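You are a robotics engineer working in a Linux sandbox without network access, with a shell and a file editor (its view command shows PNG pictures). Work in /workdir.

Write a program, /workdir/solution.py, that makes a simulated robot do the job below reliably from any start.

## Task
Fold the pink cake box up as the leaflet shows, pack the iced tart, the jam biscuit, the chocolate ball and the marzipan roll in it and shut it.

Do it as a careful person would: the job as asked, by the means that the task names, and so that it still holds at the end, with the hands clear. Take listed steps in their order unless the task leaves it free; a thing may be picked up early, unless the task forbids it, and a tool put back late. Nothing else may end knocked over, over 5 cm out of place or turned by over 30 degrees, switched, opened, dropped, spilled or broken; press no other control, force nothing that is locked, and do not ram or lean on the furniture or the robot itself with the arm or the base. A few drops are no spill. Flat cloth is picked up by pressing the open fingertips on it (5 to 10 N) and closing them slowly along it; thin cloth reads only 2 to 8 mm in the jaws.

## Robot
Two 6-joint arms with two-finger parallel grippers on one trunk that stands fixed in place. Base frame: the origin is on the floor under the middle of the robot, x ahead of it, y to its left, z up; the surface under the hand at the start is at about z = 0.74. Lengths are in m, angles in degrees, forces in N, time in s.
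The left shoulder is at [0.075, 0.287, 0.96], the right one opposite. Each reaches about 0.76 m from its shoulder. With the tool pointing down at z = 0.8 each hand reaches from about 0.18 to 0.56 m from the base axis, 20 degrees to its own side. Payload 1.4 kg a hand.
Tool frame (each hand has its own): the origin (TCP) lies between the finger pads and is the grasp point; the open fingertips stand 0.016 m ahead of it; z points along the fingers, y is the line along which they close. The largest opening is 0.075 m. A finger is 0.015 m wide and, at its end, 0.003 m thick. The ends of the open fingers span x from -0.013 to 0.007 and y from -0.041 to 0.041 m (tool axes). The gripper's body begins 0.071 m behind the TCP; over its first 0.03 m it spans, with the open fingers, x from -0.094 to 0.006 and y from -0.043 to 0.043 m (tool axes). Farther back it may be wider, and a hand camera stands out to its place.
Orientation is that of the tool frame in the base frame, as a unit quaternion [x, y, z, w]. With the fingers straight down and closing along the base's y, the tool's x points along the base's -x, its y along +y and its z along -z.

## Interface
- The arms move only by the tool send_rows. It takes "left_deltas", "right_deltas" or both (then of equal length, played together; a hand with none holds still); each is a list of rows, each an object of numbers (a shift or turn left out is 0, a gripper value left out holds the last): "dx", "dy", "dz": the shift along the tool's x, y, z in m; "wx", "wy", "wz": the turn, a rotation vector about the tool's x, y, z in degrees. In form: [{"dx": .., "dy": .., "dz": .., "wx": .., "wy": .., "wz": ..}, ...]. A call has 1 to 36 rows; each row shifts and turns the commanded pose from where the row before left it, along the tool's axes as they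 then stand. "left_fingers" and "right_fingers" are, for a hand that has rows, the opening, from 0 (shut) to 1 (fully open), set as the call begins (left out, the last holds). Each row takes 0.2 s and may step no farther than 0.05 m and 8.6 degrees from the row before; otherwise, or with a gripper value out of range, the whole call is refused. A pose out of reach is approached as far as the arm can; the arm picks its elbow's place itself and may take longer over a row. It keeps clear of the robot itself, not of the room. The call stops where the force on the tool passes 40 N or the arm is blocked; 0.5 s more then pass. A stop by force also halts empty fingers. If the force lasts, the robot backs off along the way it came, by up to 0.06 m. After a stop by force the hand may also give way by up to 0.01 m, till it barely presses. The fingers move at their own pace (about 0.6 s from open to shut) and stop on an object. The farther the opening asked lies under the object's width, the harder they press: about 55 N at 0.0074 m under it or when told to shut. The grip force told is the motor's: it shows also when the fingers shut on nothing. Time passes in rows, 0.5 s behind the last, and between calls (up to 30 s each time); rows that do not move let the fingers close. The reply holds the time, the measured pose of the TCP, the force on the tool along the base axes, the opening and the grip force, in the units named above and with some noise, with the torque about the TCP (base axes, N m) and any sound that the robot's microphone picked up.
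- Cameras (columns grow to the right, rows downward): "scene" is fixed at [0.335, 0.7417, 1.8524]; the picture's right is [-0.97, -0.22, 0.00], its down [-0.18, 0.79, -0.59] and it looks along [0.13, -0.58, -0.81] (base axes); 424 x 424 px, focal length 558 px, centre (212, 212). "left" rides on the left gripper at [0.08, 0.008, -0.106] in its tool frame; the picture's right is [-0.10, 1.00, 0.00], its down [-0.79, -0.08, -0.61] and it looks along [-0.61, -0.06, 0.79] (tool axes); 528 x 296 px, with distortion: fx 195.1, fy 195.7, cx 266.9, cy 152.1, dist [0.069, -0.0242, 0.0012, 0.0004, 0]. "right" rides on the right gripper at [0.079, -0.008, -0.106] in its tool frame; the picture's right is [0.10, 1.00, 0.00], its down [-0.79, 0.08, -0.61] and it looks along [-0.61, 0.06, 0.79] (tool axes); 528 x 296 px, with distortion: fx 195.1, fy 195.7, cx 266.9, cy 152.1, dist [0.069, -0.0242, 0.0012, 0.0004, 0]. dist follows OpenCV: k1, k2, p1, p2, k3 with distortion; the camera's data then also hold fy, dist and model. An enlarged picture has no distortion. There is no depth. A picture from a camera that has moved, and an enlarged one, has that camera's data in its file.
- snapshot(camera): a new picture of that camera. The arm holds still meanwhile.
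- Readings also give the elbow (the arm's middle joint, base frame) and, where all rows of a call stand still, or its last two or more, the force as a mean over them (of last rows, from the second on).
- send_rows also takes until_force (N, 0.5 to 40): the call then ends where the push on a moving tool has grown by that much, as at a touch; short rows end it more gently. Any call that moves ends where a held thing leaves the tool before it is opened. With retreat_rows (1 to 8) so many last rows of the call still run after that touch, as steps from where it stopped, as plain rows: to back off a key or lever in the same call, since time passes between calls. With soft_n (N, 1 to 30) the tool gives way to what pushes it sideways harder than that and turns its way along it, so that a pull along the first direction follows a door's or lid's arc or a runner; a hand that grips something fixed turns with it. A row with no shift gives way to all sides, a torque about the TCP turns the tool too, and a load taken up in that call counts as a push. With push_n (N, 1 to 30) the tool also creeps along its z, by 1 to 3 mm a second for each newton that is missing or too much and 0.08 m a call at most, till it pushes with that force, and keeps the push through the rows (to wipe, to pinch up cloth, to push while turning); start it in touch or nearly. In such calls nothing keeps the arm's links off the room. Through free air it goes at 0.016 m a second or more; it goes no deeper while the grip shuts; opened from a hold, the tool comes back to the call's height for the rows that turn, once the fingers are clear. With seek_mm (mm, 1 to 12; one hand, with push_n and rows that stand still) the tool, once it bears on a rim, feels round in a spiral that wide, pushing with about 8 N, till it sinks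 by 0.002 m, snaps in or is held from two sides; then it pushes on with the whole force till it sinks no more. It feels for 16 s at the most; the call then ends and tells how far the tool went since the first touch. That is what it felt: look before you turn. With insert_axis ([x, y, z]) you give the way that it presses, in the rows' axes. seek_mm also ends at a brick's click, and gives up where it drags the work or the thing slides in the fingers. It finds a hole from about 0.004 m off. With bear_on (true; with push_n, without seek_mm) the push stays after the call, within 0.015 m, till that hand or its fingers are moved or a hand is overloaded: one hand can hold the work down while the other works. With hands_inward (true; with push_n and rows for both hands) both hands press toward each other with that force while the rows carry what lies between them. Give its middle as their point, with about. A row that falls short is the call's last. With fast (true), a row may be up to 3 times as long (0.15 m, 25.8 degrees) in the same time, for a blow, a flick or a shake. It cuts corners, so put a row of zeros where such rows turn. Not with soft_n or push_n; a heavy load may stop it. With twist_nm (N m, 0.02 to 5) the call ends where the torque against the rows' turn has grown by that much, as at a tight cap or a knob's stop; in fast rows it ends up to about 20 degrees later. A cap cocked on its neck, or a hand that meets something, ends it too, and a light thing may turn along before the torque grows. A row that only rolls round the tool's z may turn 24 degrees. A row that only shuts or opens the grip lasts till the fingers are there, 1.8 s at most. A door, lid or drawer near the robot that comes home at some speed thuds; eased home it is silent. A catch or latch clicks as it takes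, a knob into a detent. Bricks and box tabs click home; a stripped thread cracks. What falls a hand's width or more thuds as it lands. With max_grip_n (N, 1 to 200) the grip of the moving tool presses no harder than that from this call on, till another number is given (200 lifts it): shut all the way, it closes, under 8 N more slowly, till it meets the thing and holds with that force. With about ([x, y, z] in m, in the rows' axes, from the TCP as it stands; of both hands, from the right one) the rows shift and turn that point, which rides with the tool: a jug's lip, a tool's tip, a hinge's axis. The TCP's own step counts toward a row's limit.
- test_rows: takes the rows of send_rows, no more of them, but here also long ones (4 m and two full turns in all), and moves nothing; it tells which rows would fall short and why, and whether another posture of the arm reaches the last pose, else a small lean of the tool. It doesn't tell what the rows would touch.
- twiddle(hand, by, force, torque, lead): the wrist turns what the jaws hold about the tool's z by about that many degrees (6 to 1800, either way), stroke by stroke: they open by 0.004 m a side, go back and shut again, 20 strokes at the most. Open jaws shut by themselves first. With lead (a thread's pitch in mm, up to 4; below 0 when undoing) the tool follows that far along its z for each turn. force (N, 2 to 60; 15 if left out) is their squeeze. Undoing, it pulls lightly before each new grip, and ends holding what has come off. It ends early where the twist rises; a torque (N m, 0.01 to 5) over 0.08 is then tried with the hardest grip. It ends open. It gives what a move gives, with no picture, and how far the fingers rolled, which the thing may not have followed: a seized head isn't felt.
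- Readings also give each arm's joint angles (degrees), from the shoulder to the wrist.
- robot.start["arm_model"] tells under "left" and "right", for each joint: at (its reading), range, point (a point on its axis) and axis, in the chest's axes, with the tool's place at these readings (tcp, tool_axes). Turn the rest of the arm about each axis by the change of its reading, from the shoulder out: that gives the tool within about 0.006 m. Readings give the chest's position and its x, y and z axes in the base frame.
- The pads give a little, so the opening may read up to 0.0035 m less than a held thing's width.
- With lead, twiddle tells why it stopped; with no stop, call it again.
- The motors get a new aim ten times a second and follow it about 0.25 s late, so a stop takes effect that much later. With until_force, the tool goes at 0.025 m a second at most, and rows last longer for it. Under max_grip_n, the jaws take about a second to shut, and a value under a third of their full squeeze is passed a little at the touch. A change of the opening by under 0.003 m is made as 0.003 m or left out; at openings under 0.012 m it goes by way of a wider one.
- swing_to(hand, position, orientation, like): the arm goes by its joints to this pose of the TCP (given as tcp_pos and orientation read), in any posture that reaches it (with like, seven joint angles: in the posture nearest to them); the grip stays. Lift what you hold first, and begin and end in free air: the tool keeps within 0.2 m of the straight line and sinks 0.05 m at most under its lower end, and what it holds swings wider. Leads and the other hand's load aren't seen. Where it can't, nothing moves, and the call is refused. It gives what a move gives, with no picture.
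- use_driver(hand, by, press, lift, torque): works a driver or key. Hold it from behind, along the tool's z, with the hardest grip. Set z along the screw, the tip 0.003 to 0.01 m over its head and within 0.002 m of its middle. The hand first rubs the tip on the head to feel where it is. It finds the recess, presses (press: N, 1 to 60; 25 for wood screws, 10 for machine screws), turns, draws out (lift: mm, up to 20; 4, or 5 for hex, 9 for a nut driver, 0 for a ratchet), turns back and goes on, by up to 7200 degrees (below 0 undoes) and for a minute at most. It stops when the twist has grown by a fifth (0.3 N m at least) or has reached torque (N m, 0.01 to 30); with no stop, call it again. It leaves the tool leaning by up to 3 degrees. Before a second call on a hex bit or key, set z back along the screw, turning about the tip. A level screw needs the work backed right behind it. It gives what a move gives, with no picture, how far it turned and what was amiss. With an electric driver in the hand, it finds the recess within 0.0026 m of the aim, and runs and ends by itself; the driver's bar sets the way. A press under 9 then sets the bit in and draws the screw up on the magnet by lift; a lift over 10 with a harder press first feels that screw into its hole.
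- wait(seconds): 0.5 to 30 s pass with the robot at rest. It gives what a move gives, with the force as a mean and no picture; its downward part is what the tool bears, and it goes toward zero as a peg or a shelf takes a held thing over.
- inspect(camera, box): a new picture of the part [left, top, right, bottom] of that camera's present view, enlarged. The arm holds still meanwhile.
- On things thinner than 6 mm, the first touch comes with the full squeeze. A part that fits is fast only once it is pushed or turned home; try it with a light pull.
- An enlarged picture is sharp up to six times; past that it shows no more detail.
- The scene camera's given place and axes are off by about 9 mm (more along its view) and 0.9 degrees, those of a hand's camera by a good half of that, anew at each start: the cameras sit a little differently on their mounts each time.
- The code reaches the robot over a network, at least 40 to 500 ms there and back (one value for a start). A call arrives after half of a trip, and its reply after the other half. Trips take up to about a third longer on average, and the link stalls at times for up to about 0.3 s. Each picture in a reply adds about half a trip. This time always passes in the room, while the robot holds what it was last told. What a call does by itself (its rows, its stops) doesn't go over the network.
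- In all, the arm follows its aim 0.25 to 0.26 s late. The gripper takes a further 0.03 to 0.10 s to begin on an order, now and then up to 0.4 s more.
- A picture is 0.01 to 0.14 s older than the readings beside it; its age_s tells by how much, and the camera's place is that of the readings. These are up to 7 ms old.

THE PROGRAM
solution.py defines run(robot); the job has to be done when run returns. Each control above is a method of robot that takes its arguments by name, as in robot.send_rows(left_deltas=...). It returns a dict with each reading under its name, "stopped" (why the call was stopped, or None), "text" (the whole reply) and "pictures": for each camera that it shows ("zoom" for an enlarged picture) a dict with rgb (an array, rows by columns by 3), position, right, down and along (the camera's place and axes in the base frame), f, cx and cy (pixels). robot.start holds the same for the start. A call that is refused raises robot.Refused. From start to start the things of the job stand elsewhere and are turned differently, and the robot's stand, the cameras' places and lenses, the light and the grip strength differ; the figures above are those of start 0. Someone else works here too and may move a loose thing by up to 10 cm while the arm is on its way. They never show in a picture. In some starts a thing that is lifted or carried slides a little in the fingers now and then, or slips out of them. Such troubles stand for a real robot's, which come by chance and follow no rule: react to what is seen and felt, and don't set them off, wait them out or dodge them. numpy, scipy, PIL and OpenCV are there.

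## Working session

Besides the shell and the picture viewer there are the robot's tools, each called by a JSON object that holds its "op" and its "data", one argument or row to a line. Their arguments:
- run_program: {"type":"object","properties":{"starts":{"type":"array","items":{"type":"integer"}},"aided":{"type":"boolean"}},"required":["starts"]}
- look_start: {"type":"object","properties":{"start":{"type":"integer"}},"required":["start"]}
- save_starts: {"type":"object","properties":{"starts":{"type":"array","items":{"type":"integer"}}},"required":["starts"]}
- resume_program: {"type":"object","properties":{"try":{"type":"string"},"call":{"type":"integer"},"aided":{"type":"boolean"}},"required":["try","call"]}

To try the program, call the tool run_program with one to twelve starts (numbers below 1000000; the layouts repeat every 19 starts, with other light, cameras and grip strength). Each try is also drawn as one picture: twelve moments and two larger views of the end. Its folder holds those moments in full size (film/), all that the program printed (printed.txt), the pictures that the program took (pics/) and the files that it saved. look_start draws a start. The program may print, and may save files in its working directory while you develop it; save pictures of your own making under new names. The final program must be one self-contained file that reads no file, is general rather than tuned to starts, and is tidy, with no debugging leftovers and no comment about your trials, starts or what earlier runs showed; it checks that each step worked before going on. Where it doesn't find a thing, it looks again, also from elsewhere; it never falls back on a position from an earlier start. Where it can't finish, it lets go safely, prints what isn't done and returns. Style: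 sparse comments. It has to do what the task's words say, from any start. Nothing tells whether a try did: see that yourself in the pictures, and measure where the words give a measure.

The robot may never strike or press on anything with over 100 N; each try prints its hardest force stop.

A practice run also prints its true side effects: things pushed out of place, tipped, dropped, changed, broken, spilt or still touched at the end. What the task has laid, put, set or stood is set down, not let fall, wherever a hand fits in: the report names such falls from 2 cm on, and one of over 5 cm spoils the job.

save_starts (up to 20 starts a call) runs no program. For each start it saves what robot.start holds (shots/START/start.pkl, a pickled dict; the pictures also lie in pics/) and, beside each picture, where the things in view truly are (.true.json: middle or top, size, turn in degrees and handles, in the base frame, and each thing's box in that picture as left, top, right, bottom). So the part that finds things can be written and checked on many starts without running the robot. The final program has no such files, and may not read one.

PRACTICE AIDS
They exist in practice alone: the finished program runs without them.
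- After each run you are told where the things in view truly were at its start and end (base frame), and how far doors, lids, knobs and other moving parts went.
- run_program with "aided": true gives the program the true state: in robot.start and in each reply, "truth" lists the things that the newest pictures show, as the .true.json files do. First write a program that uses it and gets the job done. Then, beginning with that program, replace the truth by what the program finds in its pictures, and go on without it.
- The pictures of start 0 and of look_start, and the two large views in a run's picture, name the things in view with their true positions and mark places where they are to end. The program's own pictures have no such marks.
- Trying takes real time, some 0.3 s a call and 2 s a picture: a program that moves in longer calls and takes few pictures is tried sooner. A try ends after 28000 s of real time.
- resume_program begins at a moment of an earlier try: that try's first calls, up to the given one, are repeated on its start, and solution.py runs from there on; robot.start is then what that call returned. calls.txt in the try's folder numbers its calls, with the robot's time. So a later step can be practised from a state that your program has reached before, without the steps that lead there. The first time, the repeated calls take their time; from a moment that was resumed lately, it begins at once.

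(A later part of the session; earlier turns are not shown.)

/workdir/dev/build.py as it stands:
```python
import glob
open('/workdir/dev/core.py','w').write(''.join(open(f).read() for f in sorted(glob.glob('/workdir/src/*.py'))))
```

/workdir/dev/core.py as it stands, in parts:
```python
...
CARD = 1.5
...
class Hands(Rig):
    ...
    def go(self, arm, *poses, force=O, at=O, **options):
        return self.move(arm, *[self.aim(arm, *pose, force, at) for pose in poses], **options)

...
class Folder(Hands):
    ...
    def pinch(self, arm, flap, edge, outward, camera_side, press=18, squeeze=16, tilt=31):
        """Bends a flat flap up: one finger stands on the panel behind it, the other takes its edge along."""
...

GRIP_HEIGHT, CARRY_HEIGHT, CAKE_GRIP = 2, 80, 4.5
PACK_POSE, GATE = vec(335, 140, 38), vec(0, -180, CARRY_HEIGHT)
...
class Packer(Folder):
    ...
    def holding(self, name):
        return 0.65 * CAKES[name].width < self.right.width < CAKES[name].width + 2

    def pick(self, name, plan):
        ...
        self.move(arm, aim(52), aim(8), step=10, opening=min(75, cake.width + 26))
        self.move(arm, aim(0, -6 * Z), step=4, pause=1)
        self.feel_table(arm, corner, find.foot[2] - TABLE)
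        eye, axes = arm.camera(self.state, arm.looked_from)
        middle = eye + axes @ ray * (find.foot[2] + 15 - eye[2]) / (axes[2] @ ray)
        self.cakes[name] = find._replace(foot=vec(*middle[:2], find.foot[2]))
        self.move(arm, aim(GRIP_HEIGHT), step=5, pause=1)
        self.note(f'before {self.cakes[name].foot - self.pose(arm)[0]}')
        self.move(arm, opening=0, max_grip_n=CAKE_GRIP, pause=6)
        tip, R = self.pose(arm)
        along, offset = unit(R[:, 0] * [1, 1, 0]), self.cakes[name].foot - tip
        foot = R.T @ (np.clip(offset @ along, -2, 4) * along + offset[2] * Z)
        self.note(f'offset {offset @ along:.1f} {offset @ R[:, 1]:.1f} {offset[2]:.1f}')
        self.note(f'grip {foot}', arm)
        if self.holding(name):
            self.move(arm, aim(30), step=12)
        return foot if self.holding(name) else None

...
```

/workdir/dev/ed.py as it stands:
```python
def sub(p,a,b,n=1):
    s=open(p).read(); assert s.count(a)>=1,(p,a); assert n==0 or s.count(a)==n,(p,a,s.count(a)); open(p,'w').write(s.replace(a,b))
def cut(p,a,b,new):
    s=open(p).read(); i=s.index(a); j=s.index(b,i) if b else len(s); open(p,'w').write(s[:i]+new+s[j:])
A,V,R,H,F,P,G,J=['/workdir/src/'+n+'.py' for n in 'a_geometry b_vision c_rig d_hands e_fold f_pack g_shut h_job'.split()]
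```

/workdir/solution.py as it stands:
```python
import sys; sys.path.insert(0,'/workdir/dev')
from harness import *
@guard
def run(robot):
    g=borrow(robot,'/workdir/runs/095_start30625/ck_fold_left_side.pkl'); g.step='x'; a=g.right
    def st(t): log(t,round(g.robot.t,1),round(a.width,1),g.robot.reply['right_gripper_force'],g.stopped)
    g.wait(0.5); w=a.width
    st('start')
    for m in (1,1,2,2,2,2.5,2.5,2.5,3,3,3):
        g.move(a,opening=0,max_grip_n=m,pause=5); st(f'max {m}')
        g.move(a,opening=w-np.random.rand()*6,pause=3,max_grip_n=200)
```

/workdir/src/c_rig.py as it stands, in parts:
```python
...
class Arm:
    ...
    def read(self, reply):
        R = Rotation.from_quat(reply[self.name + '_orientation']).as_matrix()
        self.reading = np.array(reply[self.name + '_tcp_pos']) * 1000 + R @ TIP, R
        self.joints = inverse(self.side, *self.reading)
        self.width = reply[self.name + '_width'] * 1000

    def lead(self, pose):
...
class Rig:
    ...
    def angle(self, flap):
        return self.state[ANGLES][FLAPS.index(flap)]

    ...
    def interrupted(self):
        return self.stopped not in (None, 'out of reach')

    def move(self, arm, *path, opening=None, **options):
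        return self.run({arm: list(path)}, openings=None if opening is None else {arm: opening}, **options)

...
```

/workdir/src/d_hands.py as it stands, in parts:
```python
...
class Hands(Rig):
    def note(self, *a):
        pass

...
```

```bash
cd /workdir && cp -r src bak/src_097 && python3 - <<'EOF'
import sys; sys.path.insert(0,'dev')
from ed import *
sub(R,"""        self.width = reply[self.name + '_width'] * 1000
""","""        self.width, self.squeeze = reply[self.name + '_width'] * 1000, reply[self.name + '_gripper_force']
""")
sub(P,"GRIP_HEIGHT, CARRY_HEIGHT, CAKE_GRIP = 2, 80, 4.5","GRIP_HEIGHT, CARRY_HEIGHT, CAKE_GRIP = 2, 80, 3")
sub(P,"return 0.65 * CAKES[name].width < self.right.width < CAKES[name].width + 2","return self.right.squeeze > 1.1 and self.right.width < CAKES[name].width + 2")
sub(P,"self.move(arm, opening=0, max_grip_n=CAKE_GRIP, pause=6)","self.move(arm, opening=0.8 * cake.width, max_grip_n=CAKE_GRIP, pause=6)")
sub(P,"self.note(f'grip {foot}', arm)","self.note(f'grip {foot} {arm.squeeze} N', arm)")
EOF
cat src/d_hands.py; cat src/e_fold.py
```

```text
# ---------------------------------------------------------------- moves; poses are in the box's frame unless named otherwise

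FREE_NEAR, FREE_FAR, FREE_RIGHT = 180, 628, 32
SURVEY_PLACES = (330, 190), (330, 330), (400, 60), (430, 220)


def hand(yaw, toward=X, lean=0):
    """Tool axes, fingers down: the camera behind the heading yaw, the tips swung by lean toward a direction."""
    return rot(np.cross(toward, Z), lean) @ rot(Z, yaw) @ DOWN


def pad(R, direction, opening=75):
    """The tool's point at the end of the finger pad that lies toward a direction."""
    return np.sign(R[:, 1] @ direction) * opening / 2 * Y


def lower_corner(R):
    return np.clip(-60 * R[2, 0], -5, 5) * X


def astride(inward, camera_side, skew=0):
    """Tool axes, on the flat blank, with a pad on each face of the card and the fingers pointing inward."""
    return rot(Z, skew) @ np.c_[camera_side, np.cross(inward, camera_side), inward]


def family(flap):
    return [flap] + [name for child, panel in PANELS.items() if panel[0] == flap for name in family(child)]


class Hands(Rig):
    def note(self, *a):
        pass

    def rim(self):
        return place(self.state[ANGLES], RIM, RIM_OWNER)[0]

    def held(self, panel, point, R, shape=None):
        """The pose of a hand that holds a panel at a point of the flat blank."""
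        o, F = panel_frames(self.angles(shape or {}))[panel]
        return o + F @ point, F @ R

    def go(self, arm, *poses, force=O, at=O, **options):
        return self.move(arm, *[self.aim(arm, *pose, force, at) for pose in poses], **options)

    def travel(self, arm, goal, opening):
        height = max(self.rim()[:, 2].max(), 40) + 30
        return self.move(arm, *self.transit(arm, goal, height), opening=opening, step=40, swing=8.2)

    def park(self, arm):
        for _ in range(3):
            if self.travel(arm, (vec(300, 460 if arm is self.left else -300, 950), DOWN), None):
                return

    def confirm(self, arm, *guesses):
        if not self.look(arm, *guesses):
            raise Failure('the box does not look as it should')

    def peer(self, arm, point, R, *guesses, at=O):
        """Goes to a pose by the box with open fingers and looks at it from there."""
        self.travel(arm, within_reach(arm.side, *self.aim(arm, point, R, at=at)), 75)
        self.confirm(arm, *guesses)

    def hover(self, arm, point, R, *guesses, at=O):
        """Peers until the box is found where it was expected."""
        for _ in range(4):
            self.peer(arm, point, R, *guesses, at=at)
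            if np.linalg.norm(self.where(arm, at) - point) < 15:
                return
        raise Failure(f'the {arm.name} hand does not get to the box')

    def survey(self, flaps=()):
        """Searches the table for the box from above, from several places if need be; the flaps named may stand anyhow."""
        arm = self.left
        for x, y in SURVEY_PLACES:
            self.travel(arm, within_reach(1, vec(x, y, 960), hand(0, X, -15)), 75)
            scene, picture = Picture(self.robot.snapshot(camera='scene')['pictures']['scene']), self.snapshot(arm)
            self.state[:2] = 400, y
            best = max(self.search(arm, picture, 192, np.arange(-180, 180, 8), scene),
                       key=lambda fit: fit.score + scene.agreement(*box_view(fit.state, scene.position, scene.axes), fit.state[ANGLES]) / 25)
            if self.adopt([self.reshape(arm, picture, best, flaps)]):
                self.note('found', arm)
                return
        raise Failure('the box is not to be found')

    def clear_hands(self):
        for arm in self.arms:
            if self.pose(arm)[0][2] < TABLE + 195:
                self.move(arm, self.aim_world(arm, *self.pose(arm)), opening=min(75, arm.width + 22), max_grip_n=200, pause=3)
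                self.withdraw(arm, 70)
            self.park(arm)

    def astray(self, pose):
        return np.linalg.norm(self.state[:2] - pose[:2]) > 30 or abs(self.state[2] - pose[2]) > 12

    def pin(self, arm, spot, R, force=12):
        """Holds the card down with the shut fingers."""
        at = lower_corner(R)
        self.hover(arm, spot - 95 * R[:, 2], R, at=at)
        self.go(arm, (spot - 85 * R[:, 2], R), at=at, opening=0, pause=1)
        self.go(arm, (spot - 13 * R[:, 2], R), at=at, step=20)
        touch, pressed = (self.aim(arm, spot + CARD * Z, R, -f * Z, at)[0] for f in (0, force))
        force *= 132 / max(132, np.linalg.norm(pressed - touch))
        self.go(arm, (spot + CARD * Z, R), at=at, step=5)
        for push in force * vec(1, 0.8, 0.6):
            self.move(arm, *[self.aim(arm, spot + CARD * Z, R, -f * push * Z, at) for f in (0.33, 0.67, 1)], step=12)
            if not self.interrupted():
                return
        raise Failure(f'the {arm.name} hand cannot hold the box down')

    def withdraw(self, arm, distance=85, opening=None):
        """Lets off any push and draws the hand back along its fingers."""
        tip, R = self.pose(arm)
        back = within_reach(arm.side, *self.aim_world(arm, tip - distance * R[:, 2], R))
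        self.move(arm, self.aim_world(arm, tip, R), back, opening=opening)

    def in_free_area(self, x, y, yaw, margin=0):
        """The nearest pose at which the box keeps off the robot, the tray and the leaflet."""
        reach = self.rim() @ rot(Z, yaw).T
        x = max(min(x, FREE_FAR - reach[:, 0].max()), FREE_NEAR - reach[:, 0].min())
        return vec(x, max(y, FREE_RIGHT + margin - reach[:, 1].min()), yaw)

    def check_grip(self, arm, flap):
        if self.interrupted() or not 0.4 < arm.width < 9:
            raise Failure(f'the {flap} is not in the fingers')

    def carry(self, arm, pose, goal):
        """Takes the box along to a pose (x, y, yaw) with a hand that holds a wall."""
        way, path = np.linspace(self.state[BOX], goal, 2 + int(abs(goal[2] - self.state[2]) / 12)), []
        for k, stage in enumerate(way):
            self.state[BOX] = self.in_free_area(*stage, 24 * (0 < k < len(way) - 1))
            path.append(self.aim(arm, *pose))
        self.move(arm, *path, step=14, swing=5, pause=1)
        self.loosen(5, 3)
        self.check_grip(arm, 'wall')

    def drag(self, goal, force):
        """Slides the flat blank's middle to a place (x, y)."""
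        arm, R = self.left, hand(-self.state[2])
        self.pin(arm, O, R, force)
        spot, pull = self.where(arm) * [1, 1, 0] + CARD * Z, O
        self.state[:2] = goal
        for _ in range(4):
            self.go(arm, (spot + pull, R), force=-force * Z, step=12, pause=1)
            lag = (spot - self.where(arm)) * [1, 1, 0]
            if np.linalg.norm(lag) < 6:
                break
            pull = pull + lag
        self.withdraw(arm)
        self.loosen(10, 5)
# ---------------------------------------------------------------- folding

BACK_POSE, EARS_POSE = vec(403, 174, 75), vec(370, 230, 2)
# For each ear, as its sweep begins and ends: the hand's heading, where it leans and how far, and the tips' height.
SWEEPS = {
    'left front ear': ((80, -40, 22, 18), (75, -125, 22, 19)),
    'left back ear': ((-68, -70, 50, 24), (-68, -70, 32, 24)),
    'right front ear': ((100, 65, 38, 18), (55, 110, 30, 20)),
    'right back ear': ((68, 70, 50, 24), (68, 70, 32, 24)),
}


def sprung(angle):
    """Where a crease comes to rest after it was held at an angle."""
    return 0.634 * angle - 5


class Folder(Hands):
    def check_fold(self, flap, least):
        if self.angle(flap) < least:
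            raise Failure(f'the {flap} does not stay folded')

    def place_blank(self):
        for force in (6, 10, 12, 12, 12, 12):
            goal = self.in_free_area(420, 200 if self.state[2] > -12 else 280, self.state[2])[:2]
            if np.linalg.norm(self.state[:2] - goal) < 25:
                return
            self.drag(goal, force)
            self.survey()
        raise Failure('the blank does not slide into place')

    def pinch(self, arm, flap, edge, outward, camera_side, press=18, squeeze=16, tilt=31):
        """Bends a flat flap up: one finger stands on the panel behind it, the other takes its edge along."""
        tilted = lambda angle: rot(np.cross(outward, Z), angle) @ hand(bearing(-camera_side))
        middle = lambda height: self.on(flap, edge, {flap: 0.85 * self.angle(flap)}) * [1, 1, 0] - 33 * outward + height * Z
        R = tilted(-1.2)
        self.hover(arm, middle(60), R)
        self.go(arm, (middle(10), R), step=15)
        self.look(arm)
        self.go(arm, (middle(CARD / 2), R), force=-5 * Z, step=5, pause=1)
        self.feel_table(arm, O, CARD / 2)
        self.go(arm, (middle(CARD / 2), R), force=-press * Z, step=5)
        self.move(arm, opening=54 - np.clip(self.angle(flap) - 8, 0, 20) / 2, max_grip_n=squeeze)
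        at = pad(R, -outward, arm.width + 2)
        anchor = self.where(arm, at) * [1, 1, 0] + CARD * Z
        self.go(arm, (anchor, tilted(tilt)), force=-press * Z, at=at, swing=8)
        self.note('tilted', arm, at)
        self.go(arm, (anchor + 2 * Z, tilted(tilt)), at=at, opening=75, max_grip_n=200)
        self.go(arm, (anchor + 45 * Z, tilted(tilt / 2)), at=at)
        self.loosen(9, 2)
        self.peer(arm, middle(125), tilted(20), flap, self.angle(flap) + vec(3, 12), 4)
        self.note('rest', arm, at)

    def lift_flap(self, flap, edge, outward, camera_side, enough):
        for count in range(8):
            self.pinch(self.left, flap, edge, outward, camera_side)
            if self.angle(flap) > enough * min(1, 1.2 - count / 10):
                return
        raise Failure(f'the {flap} does not come off the table')

    def scoop(self, arm, flap, edge, A, opening=44):
        """Slides a finger under a flap that stands off the table and grips it; returns the point held."""
        angle = np.clip(self.angle(flap) * 1.25 + 25, 50, 85)
        R = self.held(flap, edge, A, {flap: angle})[1]
        outward = np.cross(Z, PANELS[flap][2])
        at = pad(R, outward, opening) + lower_corner(R)
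        self.hover(arm, self.on(flap, edge) + 15 * outward + 35 * Z, R, at=at)
        overlap = min(22, (self.on(flap, edge)[2] - 4.5) / -R[2, 2])
        under = self.on(flap, edge) + overlap * R[:, 2]
        self.go(arm, (under + 16 * outward + 10 * Z, R), at=at, opening=opening, step=15)
        self.go(arm, (under + 16 * outward, R), (under - 2 * outward, R), at=at, step=6)
        self.note('under', arm, at)
        point = edge + overlap * A[:, 2]
        self.go(arm, self.held(flap, point, A, {flap: angle}), opening=0, step=12, pause=1)
        self.expect(flap, angle, 5)
        self.loosen(4, 2)
        self.note(f'gripped {overlap:.0f} {arm.width:.2f}', arm)
        if overlap < 20:
            point = edge + 22 * A[:, 2]
            self.move(arm, opening=13)
            self.go(arm, self.held(flap, point, A), step=4)
            self.move(arm, opening=0)
            self.note(f'deeper {arm.width:.2f}', arm)
        self.check_grip(arm, flap)
        return point

    def shift_box(self, goal):
        """Carries the box by its front wall to a pose (x, y, yaw)."""
        arm, grip = self.left, self.held('front', vec(-90, 0, 0), astride(X, Y), {'front': 90})
        self.hover(arm, grip[0] + 50 * Z, grip[1])
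        self.go(arm, grip, step=15)
        self.move(arm, opening=0)
        self.carry(arm, (grip[0] + 2 * Z, grip[1]), goal)
        self.go(arm, grip, force=-2 * Z)
        self.move(arm, opening=75)
        self.peer(arm, grip[0] + 70 * Z, grip[1])

    def sweep_ear(self, arm, ear, push=1.5):
        """Takes an ear round with the shut fingers until it's bent well past the right angle."""
        side, end = arm.side, 1 if 'back' in ear else -1
        start, top = min(self.angle(ear), 90) - 8, 156 if ear == 'right front ear' else 150
        first, last = vec(*SWEEPS[ear][0]), vec(*SWEEPS[ear][1])

        def pose(angle):
            *axes, height = first + (last - first) * np.clip((angle - 20) / 90, 0, 1)
            return self.on(ear, vec((HALF_DEPTH + height) * end, 130.5 * side, -11), {ear: angle}), \
                hand(axes[0], heading(axes[1]), axes[2])

        def inward(angle):
            return unit(self.on(ear, Z, {ear: angle}) - self.on(ear, O, {ear: angle}))

        tip, R = pose(start)
        self.hover(arm, tip - 60 * R[:, 2], R)
        self.go(arm, (tip - 50 * R[:, 2], R), opening=0, pause=1)
        self.go(arm, (tip, R), step=12)
        self.note('behind', arm)
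        self.move(arm, *[self.aim(arm, *pose(a), push * min(a / 90, 1) * inward(a)) for a in np.linspace(start + 10, top, 14)], step=10)
        self.note('swept', arm)
        self.wait(6)
        self.note('held', arm)
        self.go(arm, *map(pose, np.linspace(top, 80, 5)))
        tip, R = pose(80)
        self.go(arm, (tip + 60 * Z, R))
        wall = PANELS[ear][0]
        self.expect(wall, self.angle(wall) - 4, 4)
        self.loosen(2, 1)
        self.peer(arm, vec(30 - 20 * end, 110 * side, 130), hand(-68 * side, heading(-70 * side), 25), ear, (86, 3), 3)
        self.note('rest', arm)

    def fold_ear(self, arm, ear):
        for _ in range(3):
            if self.angle(ear) > 70:
                return
            self.sweep_ear(arm, ear)
            if self.astray(EARS_POSE):
                raise Failure('the box has slid from under the hand')
        self.check_fold(ear, 45)

    def fold_front(self):
        """Stands the front wall up, turns the box by it to where the wrist has room, and bends it well over."""
        if self.angle('front') > 70:
            return
        arm = self.left
        self.place_blank()
        for side in (1,) if self.state[2] > -12 else (-1, 1):
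            edge, A = vec(-110.5, 30 * side, 0), astride(X, side * Y)
            if self.angle('front') < 36:
                self.lift_flap('front', edge, -X, side * Y, 36)
            point = self.scoop(arm, 'front', edge, A)
            at = lambda angle: self.held('front', point, A, {'front': angle})
            self.go(arm, *map(at, np.linspace(self.angle('front'), 90, 3)), force=-8 * Z, step=10)
            self.expect('front', 90, 3)
            self.carry(arm, (self.where(arm) + 3 * Z, at(90)[1]), BACK_POSE if side > 0 else vec(370, 240, 22))
            self.note('carried', arm)
            top = 145 if side > 0 else 100
            self.go(arm, *map(at, np.linspace(90, top, 12)), force=-10 * Z, step=10)
            self.note('over', arm)
            self.check_grip(arm, 'front')
            self.wait(8)
            self.go(arm, *map(at, np.linspace(top, 90, 6)), force=-4 * Z)
            self.move(arm, opening=75)
            self.withdraw(arm)
            self.expect('front', sprung(top), 1)
            self.loosen(3, 2)
            self.confirm(arm)
            self.note('front done', arm)
        self.check_fold('front', 70)

    def fold_back(self):
        """Takes the lid round by its wing, and the back wall with it, while the other hand holds the floor down."""
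        if self.angle('back') > 62:
            return
        arm, A, edge = self.left, astride(-Y, -X, -20), vec(180, 125.5, 0)
        if self.astray(BACK_POSE):
            self.shift_box(BACK_POSE)
        if self.on('left wing', edge)[2] < 16:
            self.lift_flap('left wing', edge, Y, -X, 20)
        self.pin(self.right, vec(-10, -40, 0), hand(0, X, 30), 17)
        point = self.scoop(arm, 'left wing', vec(166, 125.5, 0), A)
        at = lambda back, lid: self.held('left wing', point, A, {'back': back, 'lid': lid, 'left wing': 65})
        lid = lambda back: np.interp(back, [0, 25, 50, 90, 120, 144], [0, -30, -55, -70, -76, -80])
        self.move(arm, *[self.aim(arm, *at(b, lid(b)), (5 + (b > 75)) * rot(Y, -b) @ Z) for b in np.linspace(0, 144, 16)], step=8)
        self.note('over', arm)
        self.check_grip(arm, 'left wing')
        self.wait(12)
        self.note('held', arm)
        self.go(arm, *[at(90 + 54 * s, -42 - 38 * s) for s in (0.75, 0.5, 0.25, 0)], step=10)
        tip, R = at(90, -42)
        self.move(arm, opening=50)
        self.go(arm, (tip - 40 * R[:, 2], R))
        self.move(arm, opening=75)
        for flap, angle, doubt in (('back', 76, 5), ('lid', -37, 6), ('left wing', 35, 4),
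                                   ('left back ear', -3, 4), ('right back ear', -3, 4)):
            self.expect(flap, angle, doubt)
        self.loosen(7, 3)
        self.confirm(arm)
        self.note('back done', arm)
        self.check_fold('back', 62)
        self.withdraw(self.right)
        self.park(self.right)

    def fold_left_ears(self):
        left, right = self.arms
        self.shift_box(EARS_POSE)
        self.park(left)
        self.pin(right, vec(10, -50, 0), hand(-30, heading(30), 30))
        for ear in ('left front ear', 'left back ear'):
            self.fold_ear(left, ear)
        self.withdraw(right)
        self.park(right)

    def stand_front(self, arm):
        """Nudges the front wall upright, so that its ears sink below the side walls' tops."""
        R = hand(70, Y, 25)
        outside = lambda gap, z=35: (vec(-HALF_DEPTH - 4 - gap, -45, z), R)
        self.travel(arm, self.aim(arm, *outside(25, 75)), 0)
        self.go(arm, outside(25), step=15)
        self.go(arm, outside(0), force=2 * X, step=6, pause=3)
        self.note('stood', arm)
        self.go(arm, outside(15), outside(15, 75))
        self.expect('front', 86, 3)

    def fold_right_side(self):
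        left, right = self.arms
        if self.astray(EARS_POSE):
            self.shift_box(EARS_POSE)
        self.pin(left, vec(0, 50, 0), hand(-75, heading(-90), 35))
        for ear in ('right front ear', 'right back ear'):
            self.fold_ear(right, ear)
        self.raise_side(right)
        self.stand_front(right)
        self.withdraw(left)
        self.hold_ear(left)
        self.loosen(5, 3)
        self.hover(right, vec(-5, -150, 105), hand(0, X, 15))
        self.roll_side(right)
        self.lock_side(right)
        self.withdraw(left, opening=34)
        self.loosen(3, 2)

    def fold_left_side(self):
        left, right = self.arms
        if 'left outer' in self.fixed:
            return
        if right.width > 10 or self.where(right)[2] > HEIGHT:
            self.grip_wall(right)
        self.raise_side(left)
        if self.where(left)[2] > 120:
            self.hover(left, vec(-5, 150, 105), hand(0, X, 15))
        self.roll_side(left)
        self.lock_side(left)
        self.leave_wall(left)
        for flap, angle, doubt in (('left wing', 15, 12), ('right wing', 0, 8), ('lid', -41, 8), ('tuck', 0, 4)):
            self.expect(flap, angle, doubt)
        self.loosen(3, 2)
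        self.peer(left, vec(20, 110, 170), hand(0, X, 30))
        self.leave_wall(right)
        self.park(right)

    def grip_wall(self, arm):
        tip, R = vec(-12, 88 * arm.side, 28), hand(0, X, 15)
        self.hover(arm, tip + 60 * Z, R)
        self.go(arm, (tip, R), opening=40, step=15)
        self.move(arm, opening=0)
        return tip, R

    def leave_wall(self, arm):
        self.go(arm, (self.where(arm), hand(0, X, 15)))
        self.move(arm, opening=30)
        self.withdraw(arm)
        self.move(arm, opening=75)

    def lift_side(self, arm):
        lifted = lambda: self.on(arm.name + ' inner', vec(0, 197 * arm.side, 0))[2] > 15
        for slant, gap in ((3, 9), (6, 13), (1, 9), (4, 16), (8, 6)):
            if not lifted():
                self.lift_edge(arm, slant, gap)
        if not lifted():
            raise Failure(f'the {arm.name} side does not come off the table')

    def lift_edge(self, arm, slant, gap, push=8):
        """Raises a side flap's free edge by pushing a pad against it and drawing it up."""
        side, name = arm.side, arm.name
        inward = -side * Y

        def aim(y, z, force=O, tilt=slant):
            R = rot(X, -tilt * side) @ hand(0, X, tilt / 2)
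            return self.aim(arm, vec(0, y * side, z), R, force, pad(R, side * Y))

        R = rot(X, -8 * side) @ hand(0)
        at = pad(R, side * Y)
        self.hover(arm, vec(0, 205 * side, 70), R, at=at)
        self.move(arm, aim(197 + gap, 14), step=15)
        self.look(arm)
        self.move(arm, aim(197 + gap, 10), aim(197 + gap, 0, -5 * Z), step=4, pause=1)
        self.note('down', arm, at)
        self.feel_table(arm, at + lower_corner(rot(Y, -slant / 2) @ R), 0)
        self.move(arm, aim(197, 0, push * inward - 6 * Z), aim(197, 0, push * inward - 3 * Z), step=4, pause=1)
        self.note('against', arm, at)
        self.move(arm, aim(197, 5, push * inward + Z), step=2)
        self.move(arm, aim(193, 18, 3.5 * inward + Z), aim(177, 37, 2.5 * inward + Z, 6), aim(150, 50, 2 * inward + Z, 12), step=5)
        self.note('lifted', arm, at)
        self.wait(2)
        self.move(arm, aim(190, 50, O, 12), aim(215, 70, O, 12))
        for part, angle, doubt in (('outer', 1, 1.5), ('top', 33, 10), ('inner', 6, 4)):
            self.expect(f'{name} {part}', angle, doubt)
        self.look(arm, name + ' top', (35, 15, 0), 7)
        self.note('rest', arm, at)

    def raise_side(self, arm):
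        """Takes the outer wall up with a pad under the inner one and holds it till its crease has set."""
        side, name = arm.side, arm.name
        if self.angle(name + ' outer') > 35 or name + ' front ear' in self.fixed:
            return
        self.lift_side(arm)
        self.clicks = 0
        R = rot(X, -35 * side) @ hand(0, X, 10)
        at = pad(R, side * Y, 56)
        aim = lambda y, z, force=O: self.aim(arm, vec(0, y * side, z), R, force, at)

        def arc(angle, force=1.5):
            y, z, _ = vec(91, 0, 0) + 69 * heading(angle)
            return aim(y, z, force * rot(X, side * angle) @ Z)

        _, y, z = np.abs(self.on(name + ' inner', vec(0, 197.2 * side, 0)))
        low = max(z - 26, 4)
        y -= 0.7 * (z - low)
        if self.where(arm)[2] > 120:
            self.travel(arm, aim(y + 32, low + 60), 75)
        self.move(arm, aim(y + 32, low + 25), aim(y + 16, low), opening=56, step=12)
        self.note('before', arm, at)
        self.move(arm, aim(y, low), *map(arc, (16, 30)), step=5)
        self.note('under', arm, at)
        self.move(arm, *map(arc, (45, 60, 75, 88, 97)), step=7)
        self.note('up', arm, at)
        self.wait(6)
        self.move(arm, arc(75, 0), arc(50, 0), aim(175, 60), aim(205, 80))
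        for part, angle, doubt in (('outer', 47, 6), ('top', 31, 5), ('inner', 7, 3)):
            self.expect(f'{name} {part}', angle, doubt)
        self.confirm(arm)
        self.note('rest', arm, at)
        self.check_fold(name + ' outer', 25)

    def hold_ear(self, arm, lean=35):
        """Holds the back wall by its ear, just short of upright: any farther and it gets under the side wall's top."""
        final = vec(26, 88 * arm.side, 24), hand(0, X, lean)

        def pose(back):
            Q = rot(-Y, back - 90)
            return HALF_DEPTH * X + Q @ (final[0] - HALF_DEPTH * X), Q @ final[1]

        tip, R = pose(min(self.angle('back'), 85))
        self.hover(arm, tip - 55 * R[:, 2], R)
        self.go(arm, (tip - 45 * R[:, 2], R), opening=34, pause=1)
        self.go(arm, (tip, R), step=12)
        self.move(arm, opening=0)
        self.note('ear gripped', arm)
        self.move(arm, self.aim(arm, *pose(82), -3 * Z), self.aim(arm, *pose(91), -6 * Z), step=5, pause=1)
        self.go(arm, (self.where(arm) + pose(87)[0] - pose(92)[0], pose(87)[1]), step=3, pause=2)
        self.expect('back', 87, 2)
        self.note('ear down', arm)

    def fork_wall(self, arm, y, z, tilt, opening):
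        """The pose astride a side wall that has the outer fingertip at (y, z)."""
        R = rot(X, -arm.side * tilt) @ hand(0, X, 15)
        return vec(-8, arm.side * y, z) - R @ pad(R, arm.side * Y, opening), R

    def roll_side(self, arm):
        """Takes the flap over the ears with one finger while the other backs the outer wall, and strokes it down."""
        forks = lambda opening, *stages: [self.fork_wall(arm, *stage, opening) for stage in stages]
        self.fix(f'{arm.name} front ear', f'{arm.name} back ear')
        for part in ('outer', 'top', 'inner'):
            self.expect(f'{arm.name} {part}', 70, 15)
        self.go(arm, *forks(55, (218, 72, 30), (208, 45, 30)), opening=55)
        self.note('behind', arm)
        self.go(arm, *forks(55, (186, 47, 30), (155, 54, 35)), step=8)
        for out in (0, 6, 12):
            self.go(arm, *forks(55, (119 + out, 52, 40)), opening=55, step=8)
            self.note('115', arm)
            self.go(arm, *forks(55, (107 + out, 42, 42), (101 + out, 37, 34)), step=5)
            self.go(arm, *forks(48, (93 + out / 2, 35, 24)), opening=48, step=5)
            self.note('180', arm)
            self.go(arm, *forks(37, (91, 36, 19)), opening=37, step=5, max_grip_n=30)
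            self.go(arm, *forks(26, (90, 36, 12)), opening=26, step=5, pause=1)
            self.go(arm, *forks(26, (89, 28, 3), (89, 20, 0)), force=-2 * Z, step=4, pause=1)
            self.note('stroked', arm)
            if self.where(arm)[2] < 40:
                return
            self.go(arm, *forks(55, (112, 56, 25)), opening=55, step=8)
        raise Failure(f'the {arm.name} side does not go over the ears')

    def lock_side(self, arm):
        """Squeezes the inner wall's tabs over their slots and drags them home with a light grip."""
        y = 91.5
        for height in (20, 26, 26, 14, 26, 26):
            self.go(arm, self.fork_wall(arm, y, height, 0, 15), opening=15, step=6, pause=1, max_grip_n=200)
            self.go(arm, self.fork_wall(arm, y, height, 0, 6), force=-2 * Z, opening=0, max_grip_n=18, pause=3)
            self.note('squeezed', arm)
            if arm.width > 8:
                self.move(arm, opening=0, max_grip_n=200, pause=1)
                self.note('hard', arm)
            y, z = np.abs(self.where(arm)[1:]) + (3, 0)
            self.move(arm, opening=0, max_grip_n=7, pause=2)
            self.move(arm, self.aim(arm, *self.fork_wall(arm, y, z, 0, 6), -7 * Z),
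                      self.aim(arm, *self.fork_wall(arm, y, 5, 0, 6), -13 * Z), step=5, pause=3)
            self.note('slid', arm)
            if self.clicks:
                break
            self.go(arm, self.fork_wall(arm, y, 4, 0, 6), opening=15, max_grip_n=200)
        self.move(arm, opening=0, max_grip_n=200)
        if not self.clicks:
            raise Failure(f'the {arm.name} tabs do not click')
        self.fix(*family(arm.name + ' outer'))
        self.expect('front', 87, 1.5)
        self.expect('back', 88, 1.5)
        if {'left outer', 'right outer'} <= self.fixed:
            self.fix('front', 'back')
```

```bash
cd /workdir && head -40 runs/095_start36235/log.txt | cut -c1-260
```

```text
5 3s found l [ -8.9 -31.1 207.7] f [0. 0. 0.] w75 |  | [370 208 -24]  [384 208 -22]
== ck survey call 5 t 2.8
18 21s found l [ 35.8 -71.4 204. ] f [ 0. -0. -0.] w75 |  | [350 260 -26]  [361 260 -25]
23 32s touch -0.6 |  | [350 260 -26]  [361 259 -27]
27 40s tilted l [-36.8 -28.1  -1.4] f [ -3.1  -0.3 -16.9] w55 |  | [349 261 -26]  [360 259 -27]
31 44s rest l [-36.7 -27.9 114.5] f [ 0. -0.  0.] w75 |  | [349 261 -26]  [357 260 -27]
36 49s touch -0.5 |  | [349 261 -26]  [359 259 -27]
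  # 38 ['stopped in row 1 (left hand): the force on the tool passed its limit at 40 N (the readings are from after the stop); the commanded pose is now the measured one'] 'stopped in row 1 (left hand): the force on the tool passed 
40 53s tilted l [-44.8 -30.8   2.1] f [ -2.8  -1.  -17.5] w66 |  | [350 260 -26]  [359 259 -27]
44 57s rest l [-44.2 -25.8 113.4] f [ 0.  0. -0.] w75 |  | [350 259 -26]  [358 259 -27]
49 61s touch 0.1 |  | [350 259 -26]  [359 258 -27]
53 70s tilted l [-39.8 -29.1  -0.9] f [ -3.3  -0.6 -18.3] w54 | front=15(2) | [351 259 -26]  [359 258 -27]
57 74s rest l [-41.5 -26.9 116.6] f [-0.  0.  0.] w75 | front=15(16) | [352 259 -26]  [358 257 -27]
62 79s touch 0.0 | front=15(17) | [352 259 -26]  [359 256 -27]
  # 64 ['stopped in row 1 (left hand): the force on the tool passed its limit at 40 N (the readings are from after the stop); the commanded pose is now the measured one'] 'stopped in row 1 (left hand): the force on the tool passed 
66 83s tilted l [-42.8 -28.5   2.5] f [ -2.7  -0.9 -17.2] w65 | front=16(17) | [353 258 -25]  [359 256 -27]
70 86s rest l [-41.6 -25.1 117.2] f [0. 0. 0.] w75 | front=16(19) | [353 257 -25]  [358 256 -27]
75 91s touch -0.1 | front=16(18) | [353 257 -25]  [360 256 -27]
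  # 77 ['stopped in row 1 (left hand): the force on the tool passed its limit at 40 N (the readings are from after the stop); the commanded pose is now the measured one'] 'stopped in row 1 (left hand): the force on the tool passed 
79 95s tilted l [-41.  -29.7   2.5] f [ -3.1  -1.1 -18.2] w67 | front=16(18) | [354 256 -25]  [360 256 -27]
83 99s rest l [-39.5 -23.5 117.1] f [0. 0. 0.] w75 | front=16(19) | [354 256 -25]  [358 255 -27]
88 104s touch -0.1 | front=16(19) | [354 256 -25]  [360 253 -26]
92 112s tilted l [-38.9 -28.9   0.2] f [ -3.1  -0.3 -17.5] w55 | front=56(19) | [356 256 -25]  [360 253 -26]
96 116s rest l [-42.8 -32.1 114.7] f [ 0. -0.  0.] w75 | front=25(25) | [358 255 -25]  [364 253 -27]
  # 97 ["left hand out of reach, approached as far as the arm can: row 9 (row 9: the arm would meet the robot's body; short by 0.011 m and 0.0 degrees)"]
  # 100 ["left hand out of reach, approached as far as the arm can: row 2 (row 2: the arm would meet the robot's body; short by 0.005 m and 0.0 degrees)"]
101 121s under l [-113.1  -28.9    9.2] f [-0.1 -0.5  0.5] w44 | front=25(24) | [358 255 -25]  [365 253 -26]
103 122s gripped 21 1.20 l [-68.  -25.6  33.2] f [ 4.4 -1.6 -8.4] w1 | front=46(57) | [379 249 -25]  [365 253 -26]
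  # 104 ["left hand out of reach, approached as far as the arm can: row 4 (row 4: the arm would meet the robot's body; short by 0.008 m and 2.0 degrees)"]
  # 105 ['stopped in row 9 (left hand): the held thing left the tool; the commanded pose is now the measured one'] 'stopped in row 9 (left hand): the held thing left the tool;
RETRY 105 Failure('the wall is not in the fingers') ['fold_front', 'carry', 'check_grip']
114 137s found l [-10.9 -68.  205.2] f [-0.  0.  0.] w75 | front=19(18) | [393 244 -23]  [402 239 -24]
128 157s found l [ 16.3 -82.1 208.9] f [-0. -0.  0.] w75 | front=19(19) | [368 264 -24]  [377 258 -25]
141 175s found l [ 35.1 -91.7 209.1] f [-0. -0.  0.] w75 | front=19(19) | [358 281 -25]  [366 271 -26]
146 186s touch 0.2 | front=19(20) | [358 281 -25]  [365 272 -26]
150 194s tilted l [-47.1 -27.9  -0.9] f [ -2.7  -0.5 -17.7] w48 | front=53(20) | [362 280 -24]  [365 272 -26]
154 198s rest l [-45.6 -28.8 115.2] f [-0.  0. -0.] w75 | front=26(30) | [363 279 -24]  [367 271 -27]
159 203s touch -0.5 | front=26(28) | [363 279 -24]  [369 271 -26]
  # 161 ['stopped in row 1 (left hand): the force on the tool passed its limit at 40 N (the readings are from after the stop); the commanded pose is now the measured one'] 'stopped in row 1 (left hand): the force on the tool passed 
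163 208s tilted l [-42.7 -28.2   1.2] f [ -2.5  -0.8 -17.6] w52 | front=58(28) | [367 277 -24]  [369 271 -26]
```

```bash
cd /workdir && python3 - <<'EOF'
import sys; sys.path.insert(0,'dev')
from ed import *
sub(F,"""        self.go(arm, (middle(CARD / 2), R), force=-press * Z, step=5)
        self.move(arm, opening=54 - np.clip(self.angle(flap) - 8, 0, 20) / 2, max_grip_n=squeeze)
""","""        for press in (18, 15, 12):
            self.go(arm, (middle(CARD / 2), R), force=-press * Z, step=5)
            self.move(arm, opening=54 - np.clip(self.angle(flap) - 8, 0, 20) / 2, max_grip_n=squeeze)
            if not self.interrupted():
                break
""")
sub(F,"camera_side, press=18, squeeze=16, tilt=31)","camera_side, squeeze=16, tilt=31)")
sub(F,"""        for count in range(8):
            self.pinch(self.left, flap, edge, outward, camera_side)
            if self.angle(flap) > enough * min(1, 1.2 - count / 10):""","""        for count in range(10):
            self.pinch(self.left, flap, edge, outward, camera_side)
            if self.angle(flap) > enough * min(1, 1.4 - count / 10):""")
EOF
python3 dev/build.py; cp drv.py solution.py; cat solution.py; cat src/g_shut.py src/h_job.py
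```

```text
import sys; sys.path.insert(0,'/workdir/dev')
from harness import *
@guard
def run(robot): drive(robot)


# ---------------------------------------------------------------- the lid

SIDE_CLAMP = 'lid', vec(168, 72, 0), astride(-Y, X, -30)
FORK = 'lid', vec(201, -5, 7), astride(-X, -Y, -45)
TUCK_POSE, LID_POSE, SHUT_POSE = vec(338, 142, 12), vec(358, 140, 11), vec(420, 130, 22)


class Closer(Packer):
    def frame(self, flap, angle):
        return panel_frames(self.angles({flap: angle}))[flap]

    def in_box(self, arm):
        return self.where(arm), box_frame(self.state)[1].T @ self.pose(arm)[1]

    def other(self, arm):
        return self.left if arm is self.right else self.right

    def bend_wing(self, arm, R, turning, top):
        """Takes a wing round with the shut fingers, pushing as hard as it takes while the hand that holds the lid
        pushes back. Returns the angle reached and a function that gives both hands' commands for other angles."""
        wing, inward, holder = arm.name + ' wing', -arm.side * Y, self.other(arm)

        def pose(angle):
            (o, F), Q = self.frame(wing, angle), rot(Z, turning * angle / top) @ R
            along = F.T @ Q[:, 2]
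            behind = 4 - 12 * min(0, along[2]) / max(along @ inward, 0.45)
            return o + F @ vec(180, 113 * arm.side, -behind), Q

        def commands(angle, share, grip):
            (point, Q), force = pose(angle), share * self.frame(wing, angle)[1] @ push
            return {arm: [self.aim(arm, point, Q, force)],
                    holder: [self.aim(holder, point, grip[1], -force - 1.5 * Z, grip[1].T @ (point - grip[0]))]}

        start = min(self.angle(wing), 80) - 14
        tip, Q = pose(start)
        self.hover(arm, tip - 60 * Q[:, 2], Q)
        self.note('hover', arm)
        tip, Q = pose(start)
        self.go(arm, (tip - 50 * Q[:, 2], Q), opening=0, pause=1)
        self.go(arm, (tip, Q), step=12)
        grip, goal, push, lag = self.in_box(holder), start + 14, O, 0
        for _ in range(14):
            step = min(top - goal, np.clip((24 if goal < 85 else 15) - lag, 0, 24))
            push = push + 2 * Z * np.clip(90 - goal, 0, step) / 90
            goal += step
            self.run(commands(goal, 1, grip), step=10)
            origin, H = self.in_box(holder)
            finger = grip[0] + grip[1] @ H.T @ (self.where(arm) - origin)
            miss = self.frame(wing, goal)[1].T @ (pose(goal)[0] - finger)
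            lag = np.degrees(miss[2] / 33)
            self.note(f'goal {goal:.0f} lag {lag:.0f} dr {miss @ inward:.0f} push {push}', arm)
            if goal - lag > top - 4 or push[2] > 5:
                break
            push = push + 0.08 * (miss[2] * Z + (miss @ inward) * inward)
        return goal - lag, commands

    def fold_right_wing(self, top=148):
        arm = self.right
        angle, commands = self.bend_wing(arm, hand(45, heading(60), 65), -30, top)
        self.wait(6)
        self.note('held', arm)
        grip = self.held(*SIDE_CLAMP)
        for back, share in ((top - 20, 0.4), (top - 45, 0.1), (65, 0)):
            self.run(commands(back, share, grip))
        self.withdraw(arm, 60)
        self.move(arm, opening=75)
        self.loosen(5, 3)
        self.expect('lid', self.angle('lid'), 3)
        self.expect('right wing', 0.634 * angle - 5, 4)
        self.look(arm)
        self.note('rest', arm)

    def crease_left_wing(self, top=92):
        """Takes the wing's first spring out in a grip; pushed instead, it would turn the box in the fork."""
        arm, A = self.left, astride(-Y, -X, -40)
        at = lambda angle, out=0: self.held('left wing', vec(175, 108, 0) - out * A[:, 2], A, {'left wing': angle})
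        self.hover(arm, *at(self.angle('left wing'), 80))
        start = self.angle('left wing')
        self.go(arm, at(start, 60), opening=45)
        self.go(arm, at(start), step=15)
        self.move(arm, opening=0)
        self.note('gripped', arm)
        self.check_grip(arm, 'left wing')
        self.go(arm, *map(at, np.linspace(start, top, 8)), step=10)
        self.note('over', arm)
        self.wait(5)
        self.go(arm, at(75), at(55))
        self.move(arm, opening=25)
        self.go(arm, at(55, 60))
        self.move(arm, opening=75)
        self.expect('left wing', sprung(top), 6)
        self.loosen(4, 4)
        self.look(arm)
        self.note('rest', arm)

    def guide_left_wing(self):
        """Holds the wing in while the other hand lowers the lid, until the wall has taken it."""
        arm = self.left
        _, commands = self.bend_wing(arm, hand(90, heading(-75), 50), 0, 106)
        paths = {arm: [], self.right: []}
        for lid in np.linspace(self.angle('lid'), 54, 16):
            self.expect('lid', lid, 3)
            for each, command in commands(106, 1, self.held(*FORK)).items():
                paths[each] += command
        self.run(paths, pause=1)
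        self.note('guided', arm)
        self.withdraw(arm, 50)
        self.loosen(5, 4)
        self.peer(arm, vec(-10, 80, 190), hand(0, X, 5), 'left wing', (88, 55, 20), 3)
        self.note('checked', arm)
        return self.angle('left wing') > 76

    def lower_lid(self):
        for _ in range(3):
            if self.angle('left wing') < 40:
                self.crease_left_wing()
            if self.guide_left_wing():
                self.steer_lid(self.right, FORK, 58, SHUT_POSE)
                self.right.trim()
                self.note('lowered', self.right)
                return
            self.steer_lid(self.right, FORK, -3, LID_POSE)
        raise Failure('the left wing does not go inside the wall')

    def crease_tuck(self, top=105):
        """Bends the tuck over in a firm grip while the other hand takes the lid back."""
        arm, grip = self.right, ('tuck', vec(249, -48, 0), astride(-X, -Y, -60))
        self.hover(arm, vec(20, -150, 160), hand(45, heading(60), 60))
        self.note('hover', arm)
        tip, R = self.held(*grip)
        self.go(arm, (tip - 75 * R[:, 2], R))
        self.go(arm, (tip, R), opening=50, step=15)
        self.move(arm, opening=0, max_grip_n=200)
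        self.note('gripped', arm)
        start = self.angle('lid'), self.angle('tuck')

        def swing(first, last, count):
            shapes = [{'lid': lid, 'tuck': tuck} for lid, tuck in np.linspace(first, last, count)]
            self.run({arm: [self.aim(arm, *self.held(*grip, shape)) for shape in shapes],
                      self.left: [self.aim(self.left, *self.held(*SIDE_CLAMP, shape), -1.5 * Z) for shape in shapes]})

        swing(start, (-20, top), 20)
        self.note('swung', arm)
        self.wait(6)
        self.note('held', arm)
        swing((-20, top), (-5, 60), 8)
        self.move(arm, opening=40)
        self.withdraw(arm, 70)
        self.move(arm, opening=75)
        self.loosen(5, 3)
        self.expect('lid', -5, 3)
        self.expect('tuck', 60, 4)
        self.note('rest', arm)

    def fork(self, out=0, up=0):
        """The pose astride the lid and the folded tuck; the hand doesn't follow a lid that is nearly shut."""
        F = self.frame('lid', min(self.angle('lid'), 58))[1]
        return self.on('lid', FORK[1]) + F @ vec(out, 0, -up), F @ FORK[2]

    def fork_tuck(self):
        """Comes down on the tuck with one finger while the other passes behind the lid; the tuck's spring is the grip."""
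        arm = self.right
        self.hover(arm, *self.fork(88))
        self.note('hover', arm)
        along = -self.frame('lid', self.angle('lid'))[1][:, 0]
        self.go(arm, self.fork(48), opening=40, step=15, pause=1)
        self.note('above', arm)
        for out, force in ((33, 1.5), (18, 2.5), (3, 2.5)):
            self.go(arm, self.fork(out), force=force * along, step=8)
            self.note(f'down {out}', arm)
        self.go(arm, self.fork(), force=1.5 * along, opening=17, max_grip_n=200, pause=3)
        self.expect('tuck', 150, 4)
        self.note('squeezed', arm)

    def steer_lid(self, arm, grip, lid, goal):
        """Takes the box to a pose and its lid to an angle with the hand that holds the lid."""
        start, path = np.r_[self.state[BOX], self.angle('lid')], []
        for share in np.linspace(0, 1, 5):
            *self.state[BOX], angle = start + share * (np.r_[goal, lid] - start)
            path.append(self.aim(arm, *self.held(*grip, {'lid': angle}), -1.5 * Z))
        self.move(arm, *path, step=12, swing=5, pause=1)
        self.expect('lid', lid, 4)
        self.loosen(8, 3)
        if self.interrupted():
            raise Failure('the lid is not in the fingers')

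    def clamp_lid(self):
        arm = self.left
        outside = lambda d: self.held('lid', SIDE_CLAMP[1] + d * vec(0.15, 1, 0) + 6 * Z, SIDE_CLAMP[2])
        self.loosen(5, 4)
        self.peer(arm, vec(20, 110, 170), hand(0, X, 30))
        self.hover(arm, *outside(85))
        self.note('hover', arm)
        self.go(arm, outside(50), outside(0), step=15)
        self.go(arm, self.held(*SIDE_CLAMP), opening=0, pause=3)
        self.expect('left wing', 0, 1)
        self.note('clamped', arm)

    def on_lid(self, angle, gap=0):
        return self.on('lid', vec(182, 55, -CARD - gap), {'lid': angle}), hand(-45, heading(-60), 22)

    def tuck_in(self):
        """Lowers the tuck behind the front wall and draws the fork out while the other hand keeps the lid down."""
        left, right = self.arms
        tip, R = self.on_lid(60)
        self.hover(left, tip + 60 * Z, R)
        self.note('hover', left)
        angle = 162 - self.angle('back')
        self.expect('lid', angle, 2)
        self.run({left: [self.aim(left, *self.on_lid(angle, 35))], right: [self.aim(right, *self.fork(), -Z)]},
                 openings={left: 0}, step=10, pause=1)
        self.note('low', right)
        self.go(left, self.on_lid(angle), force=-2 * Z, step=10)
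        self.note('on lid', left)
        self.go(right, self.fork(2, 5), opening=27, pause=1)
        self.note('opened', right)
        for out in (12, 24, 40):
            self.expect('lid', angle + out / 8, 2)
            self.run({left: [self.aim(left, *self.on_lid(angle + out / 8), -2 * Z)],
                      right: [self.aim(right, *self.fork(out, 5))]}, step=8)
            self.note(f'out {out}', right)
        self.go(right, self.fork(55, 35))
        self.note('right off', right)

    def press_lid(self):
        """Holds the lid shut till its crease has set; tells whether it stays so."""
        arm = self.left
        if arm.width > 10:
            self.hover(arm, *self.on_lid(70, 60))
            self.go(arm, self.on_lid(70, 10), opening=0, pause=1)
        self.go(arm, self.on_lid(85), force=-2 * Z, step=6)
        self.note('85', arm)
        self.go(arm, self.on_lid(90), force=-6 * Z, step=6)
        self.note('90', arm)
        self.wait(8)
        self.go(arm, *map(self.on_lid, (90, 85, 70, 50)), step=6)
        self.note('up', arm)
        for flap, angle in (('lid', 91), ('tuck', 95), ('left wing', 89), ('right wing', 89)):
            self.expect(flap, angle, 2)
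        self.withdraw(arm)
        self.loosen(3, 2)
        self.peer(arm, vec(0, 170, 130), hand(-90, heading(-90), 42), 'lid', (91, 75, 55))
        self.note('end', arm)
        return self.angle('lid') > 85

    def crease_lid(self):
        self.clamp_lid()
        self.steer_lid(self.left, SIDE_CLAMP, -5, TUCK_POSE)
        if self.angle('tuck') < 45:
            self.crease_tuck()
        if self.angle('right wing') < 70:
            self.fold_right_wing()

    def hand_over_lid(self):
        self.steer_lid(self.left, SIDE_CLAMP, 15, self.state[BOX].copy())
        self.fork_tuck()
        self.move(self.left, opening=40)
        self.withdraw(self.left, 90)
        self.expect('left wing', 10, 8)
        self.steer_lid(self.right, FORK, -3, LID_POSE)

    def shut(self):
        if self.angle('lid') < 65:
            self.crease_lid()
            self.hand_over_lid()
            self.lower_lid()
            self.tuck_in()
        if not self.press_lid():
            raise Failure('the lid does not stay shut')


# ---------------------------------------------------------------- the job

# Each step, in words, and the flaps whose angles are in doubt after it has gone wrong.
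STEPS = (
    (Closer.survey, 'finding the blank', ()),
    (Closer.fold_front, 'the front wall', ('front',)),
    (Closer.fold_back, 'the back wall', ('back', 'lid', 'left wing')),
    (Closer.fold_left_ears, 'the left ears', ('left front ear', 'left back ear', 'front', 'back', 'lid')),
    (Closer.fold_right_side, 'the right ears and side wall', ('right outer', 'right top', 'right inner', 'right front ear', 'right back ear')),
    (Closer.fold_left_side, 'the left side wall', ('left outer', 'left top', 'left inner', 'left front ear', 'left back ear')),
    (Closer.pack, 'packing the cakes', ('lid', 'left wing')),
    (Closer.shut, 'shutting the lid', ('lid', 'tuck', 'left wing', 'right wing')),
)


def attempt(job, step, flaps):
    """Does a step; after a failure it lets go, sees how the box stands and takes the step up from there."""
    for tries in range(1, 4):
        try:
            if tries > 1:
                job.clear_hands()
                job.survey(flaps)
                job.park(job.left)
            return step(job)
        except (Failure, job.robot.Refused, ValueError) as failure:
            if tries == 3:
                raise Failure(failure)
            print(f'Once more, as {failure}.')


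def run(robot):
    job = Closer(robot)
    job.park(job.right)
    for done, (step, _, flaps) in enumerate(STEPS):
        try:
            attempt(job, step, flaps)
        except Failure as failure:
            print(f'Giving up, as {failure}. Not done:', ', '.join(words for _, words, _ in STEPS[done:]))
            break
    job.clear_hands()
```

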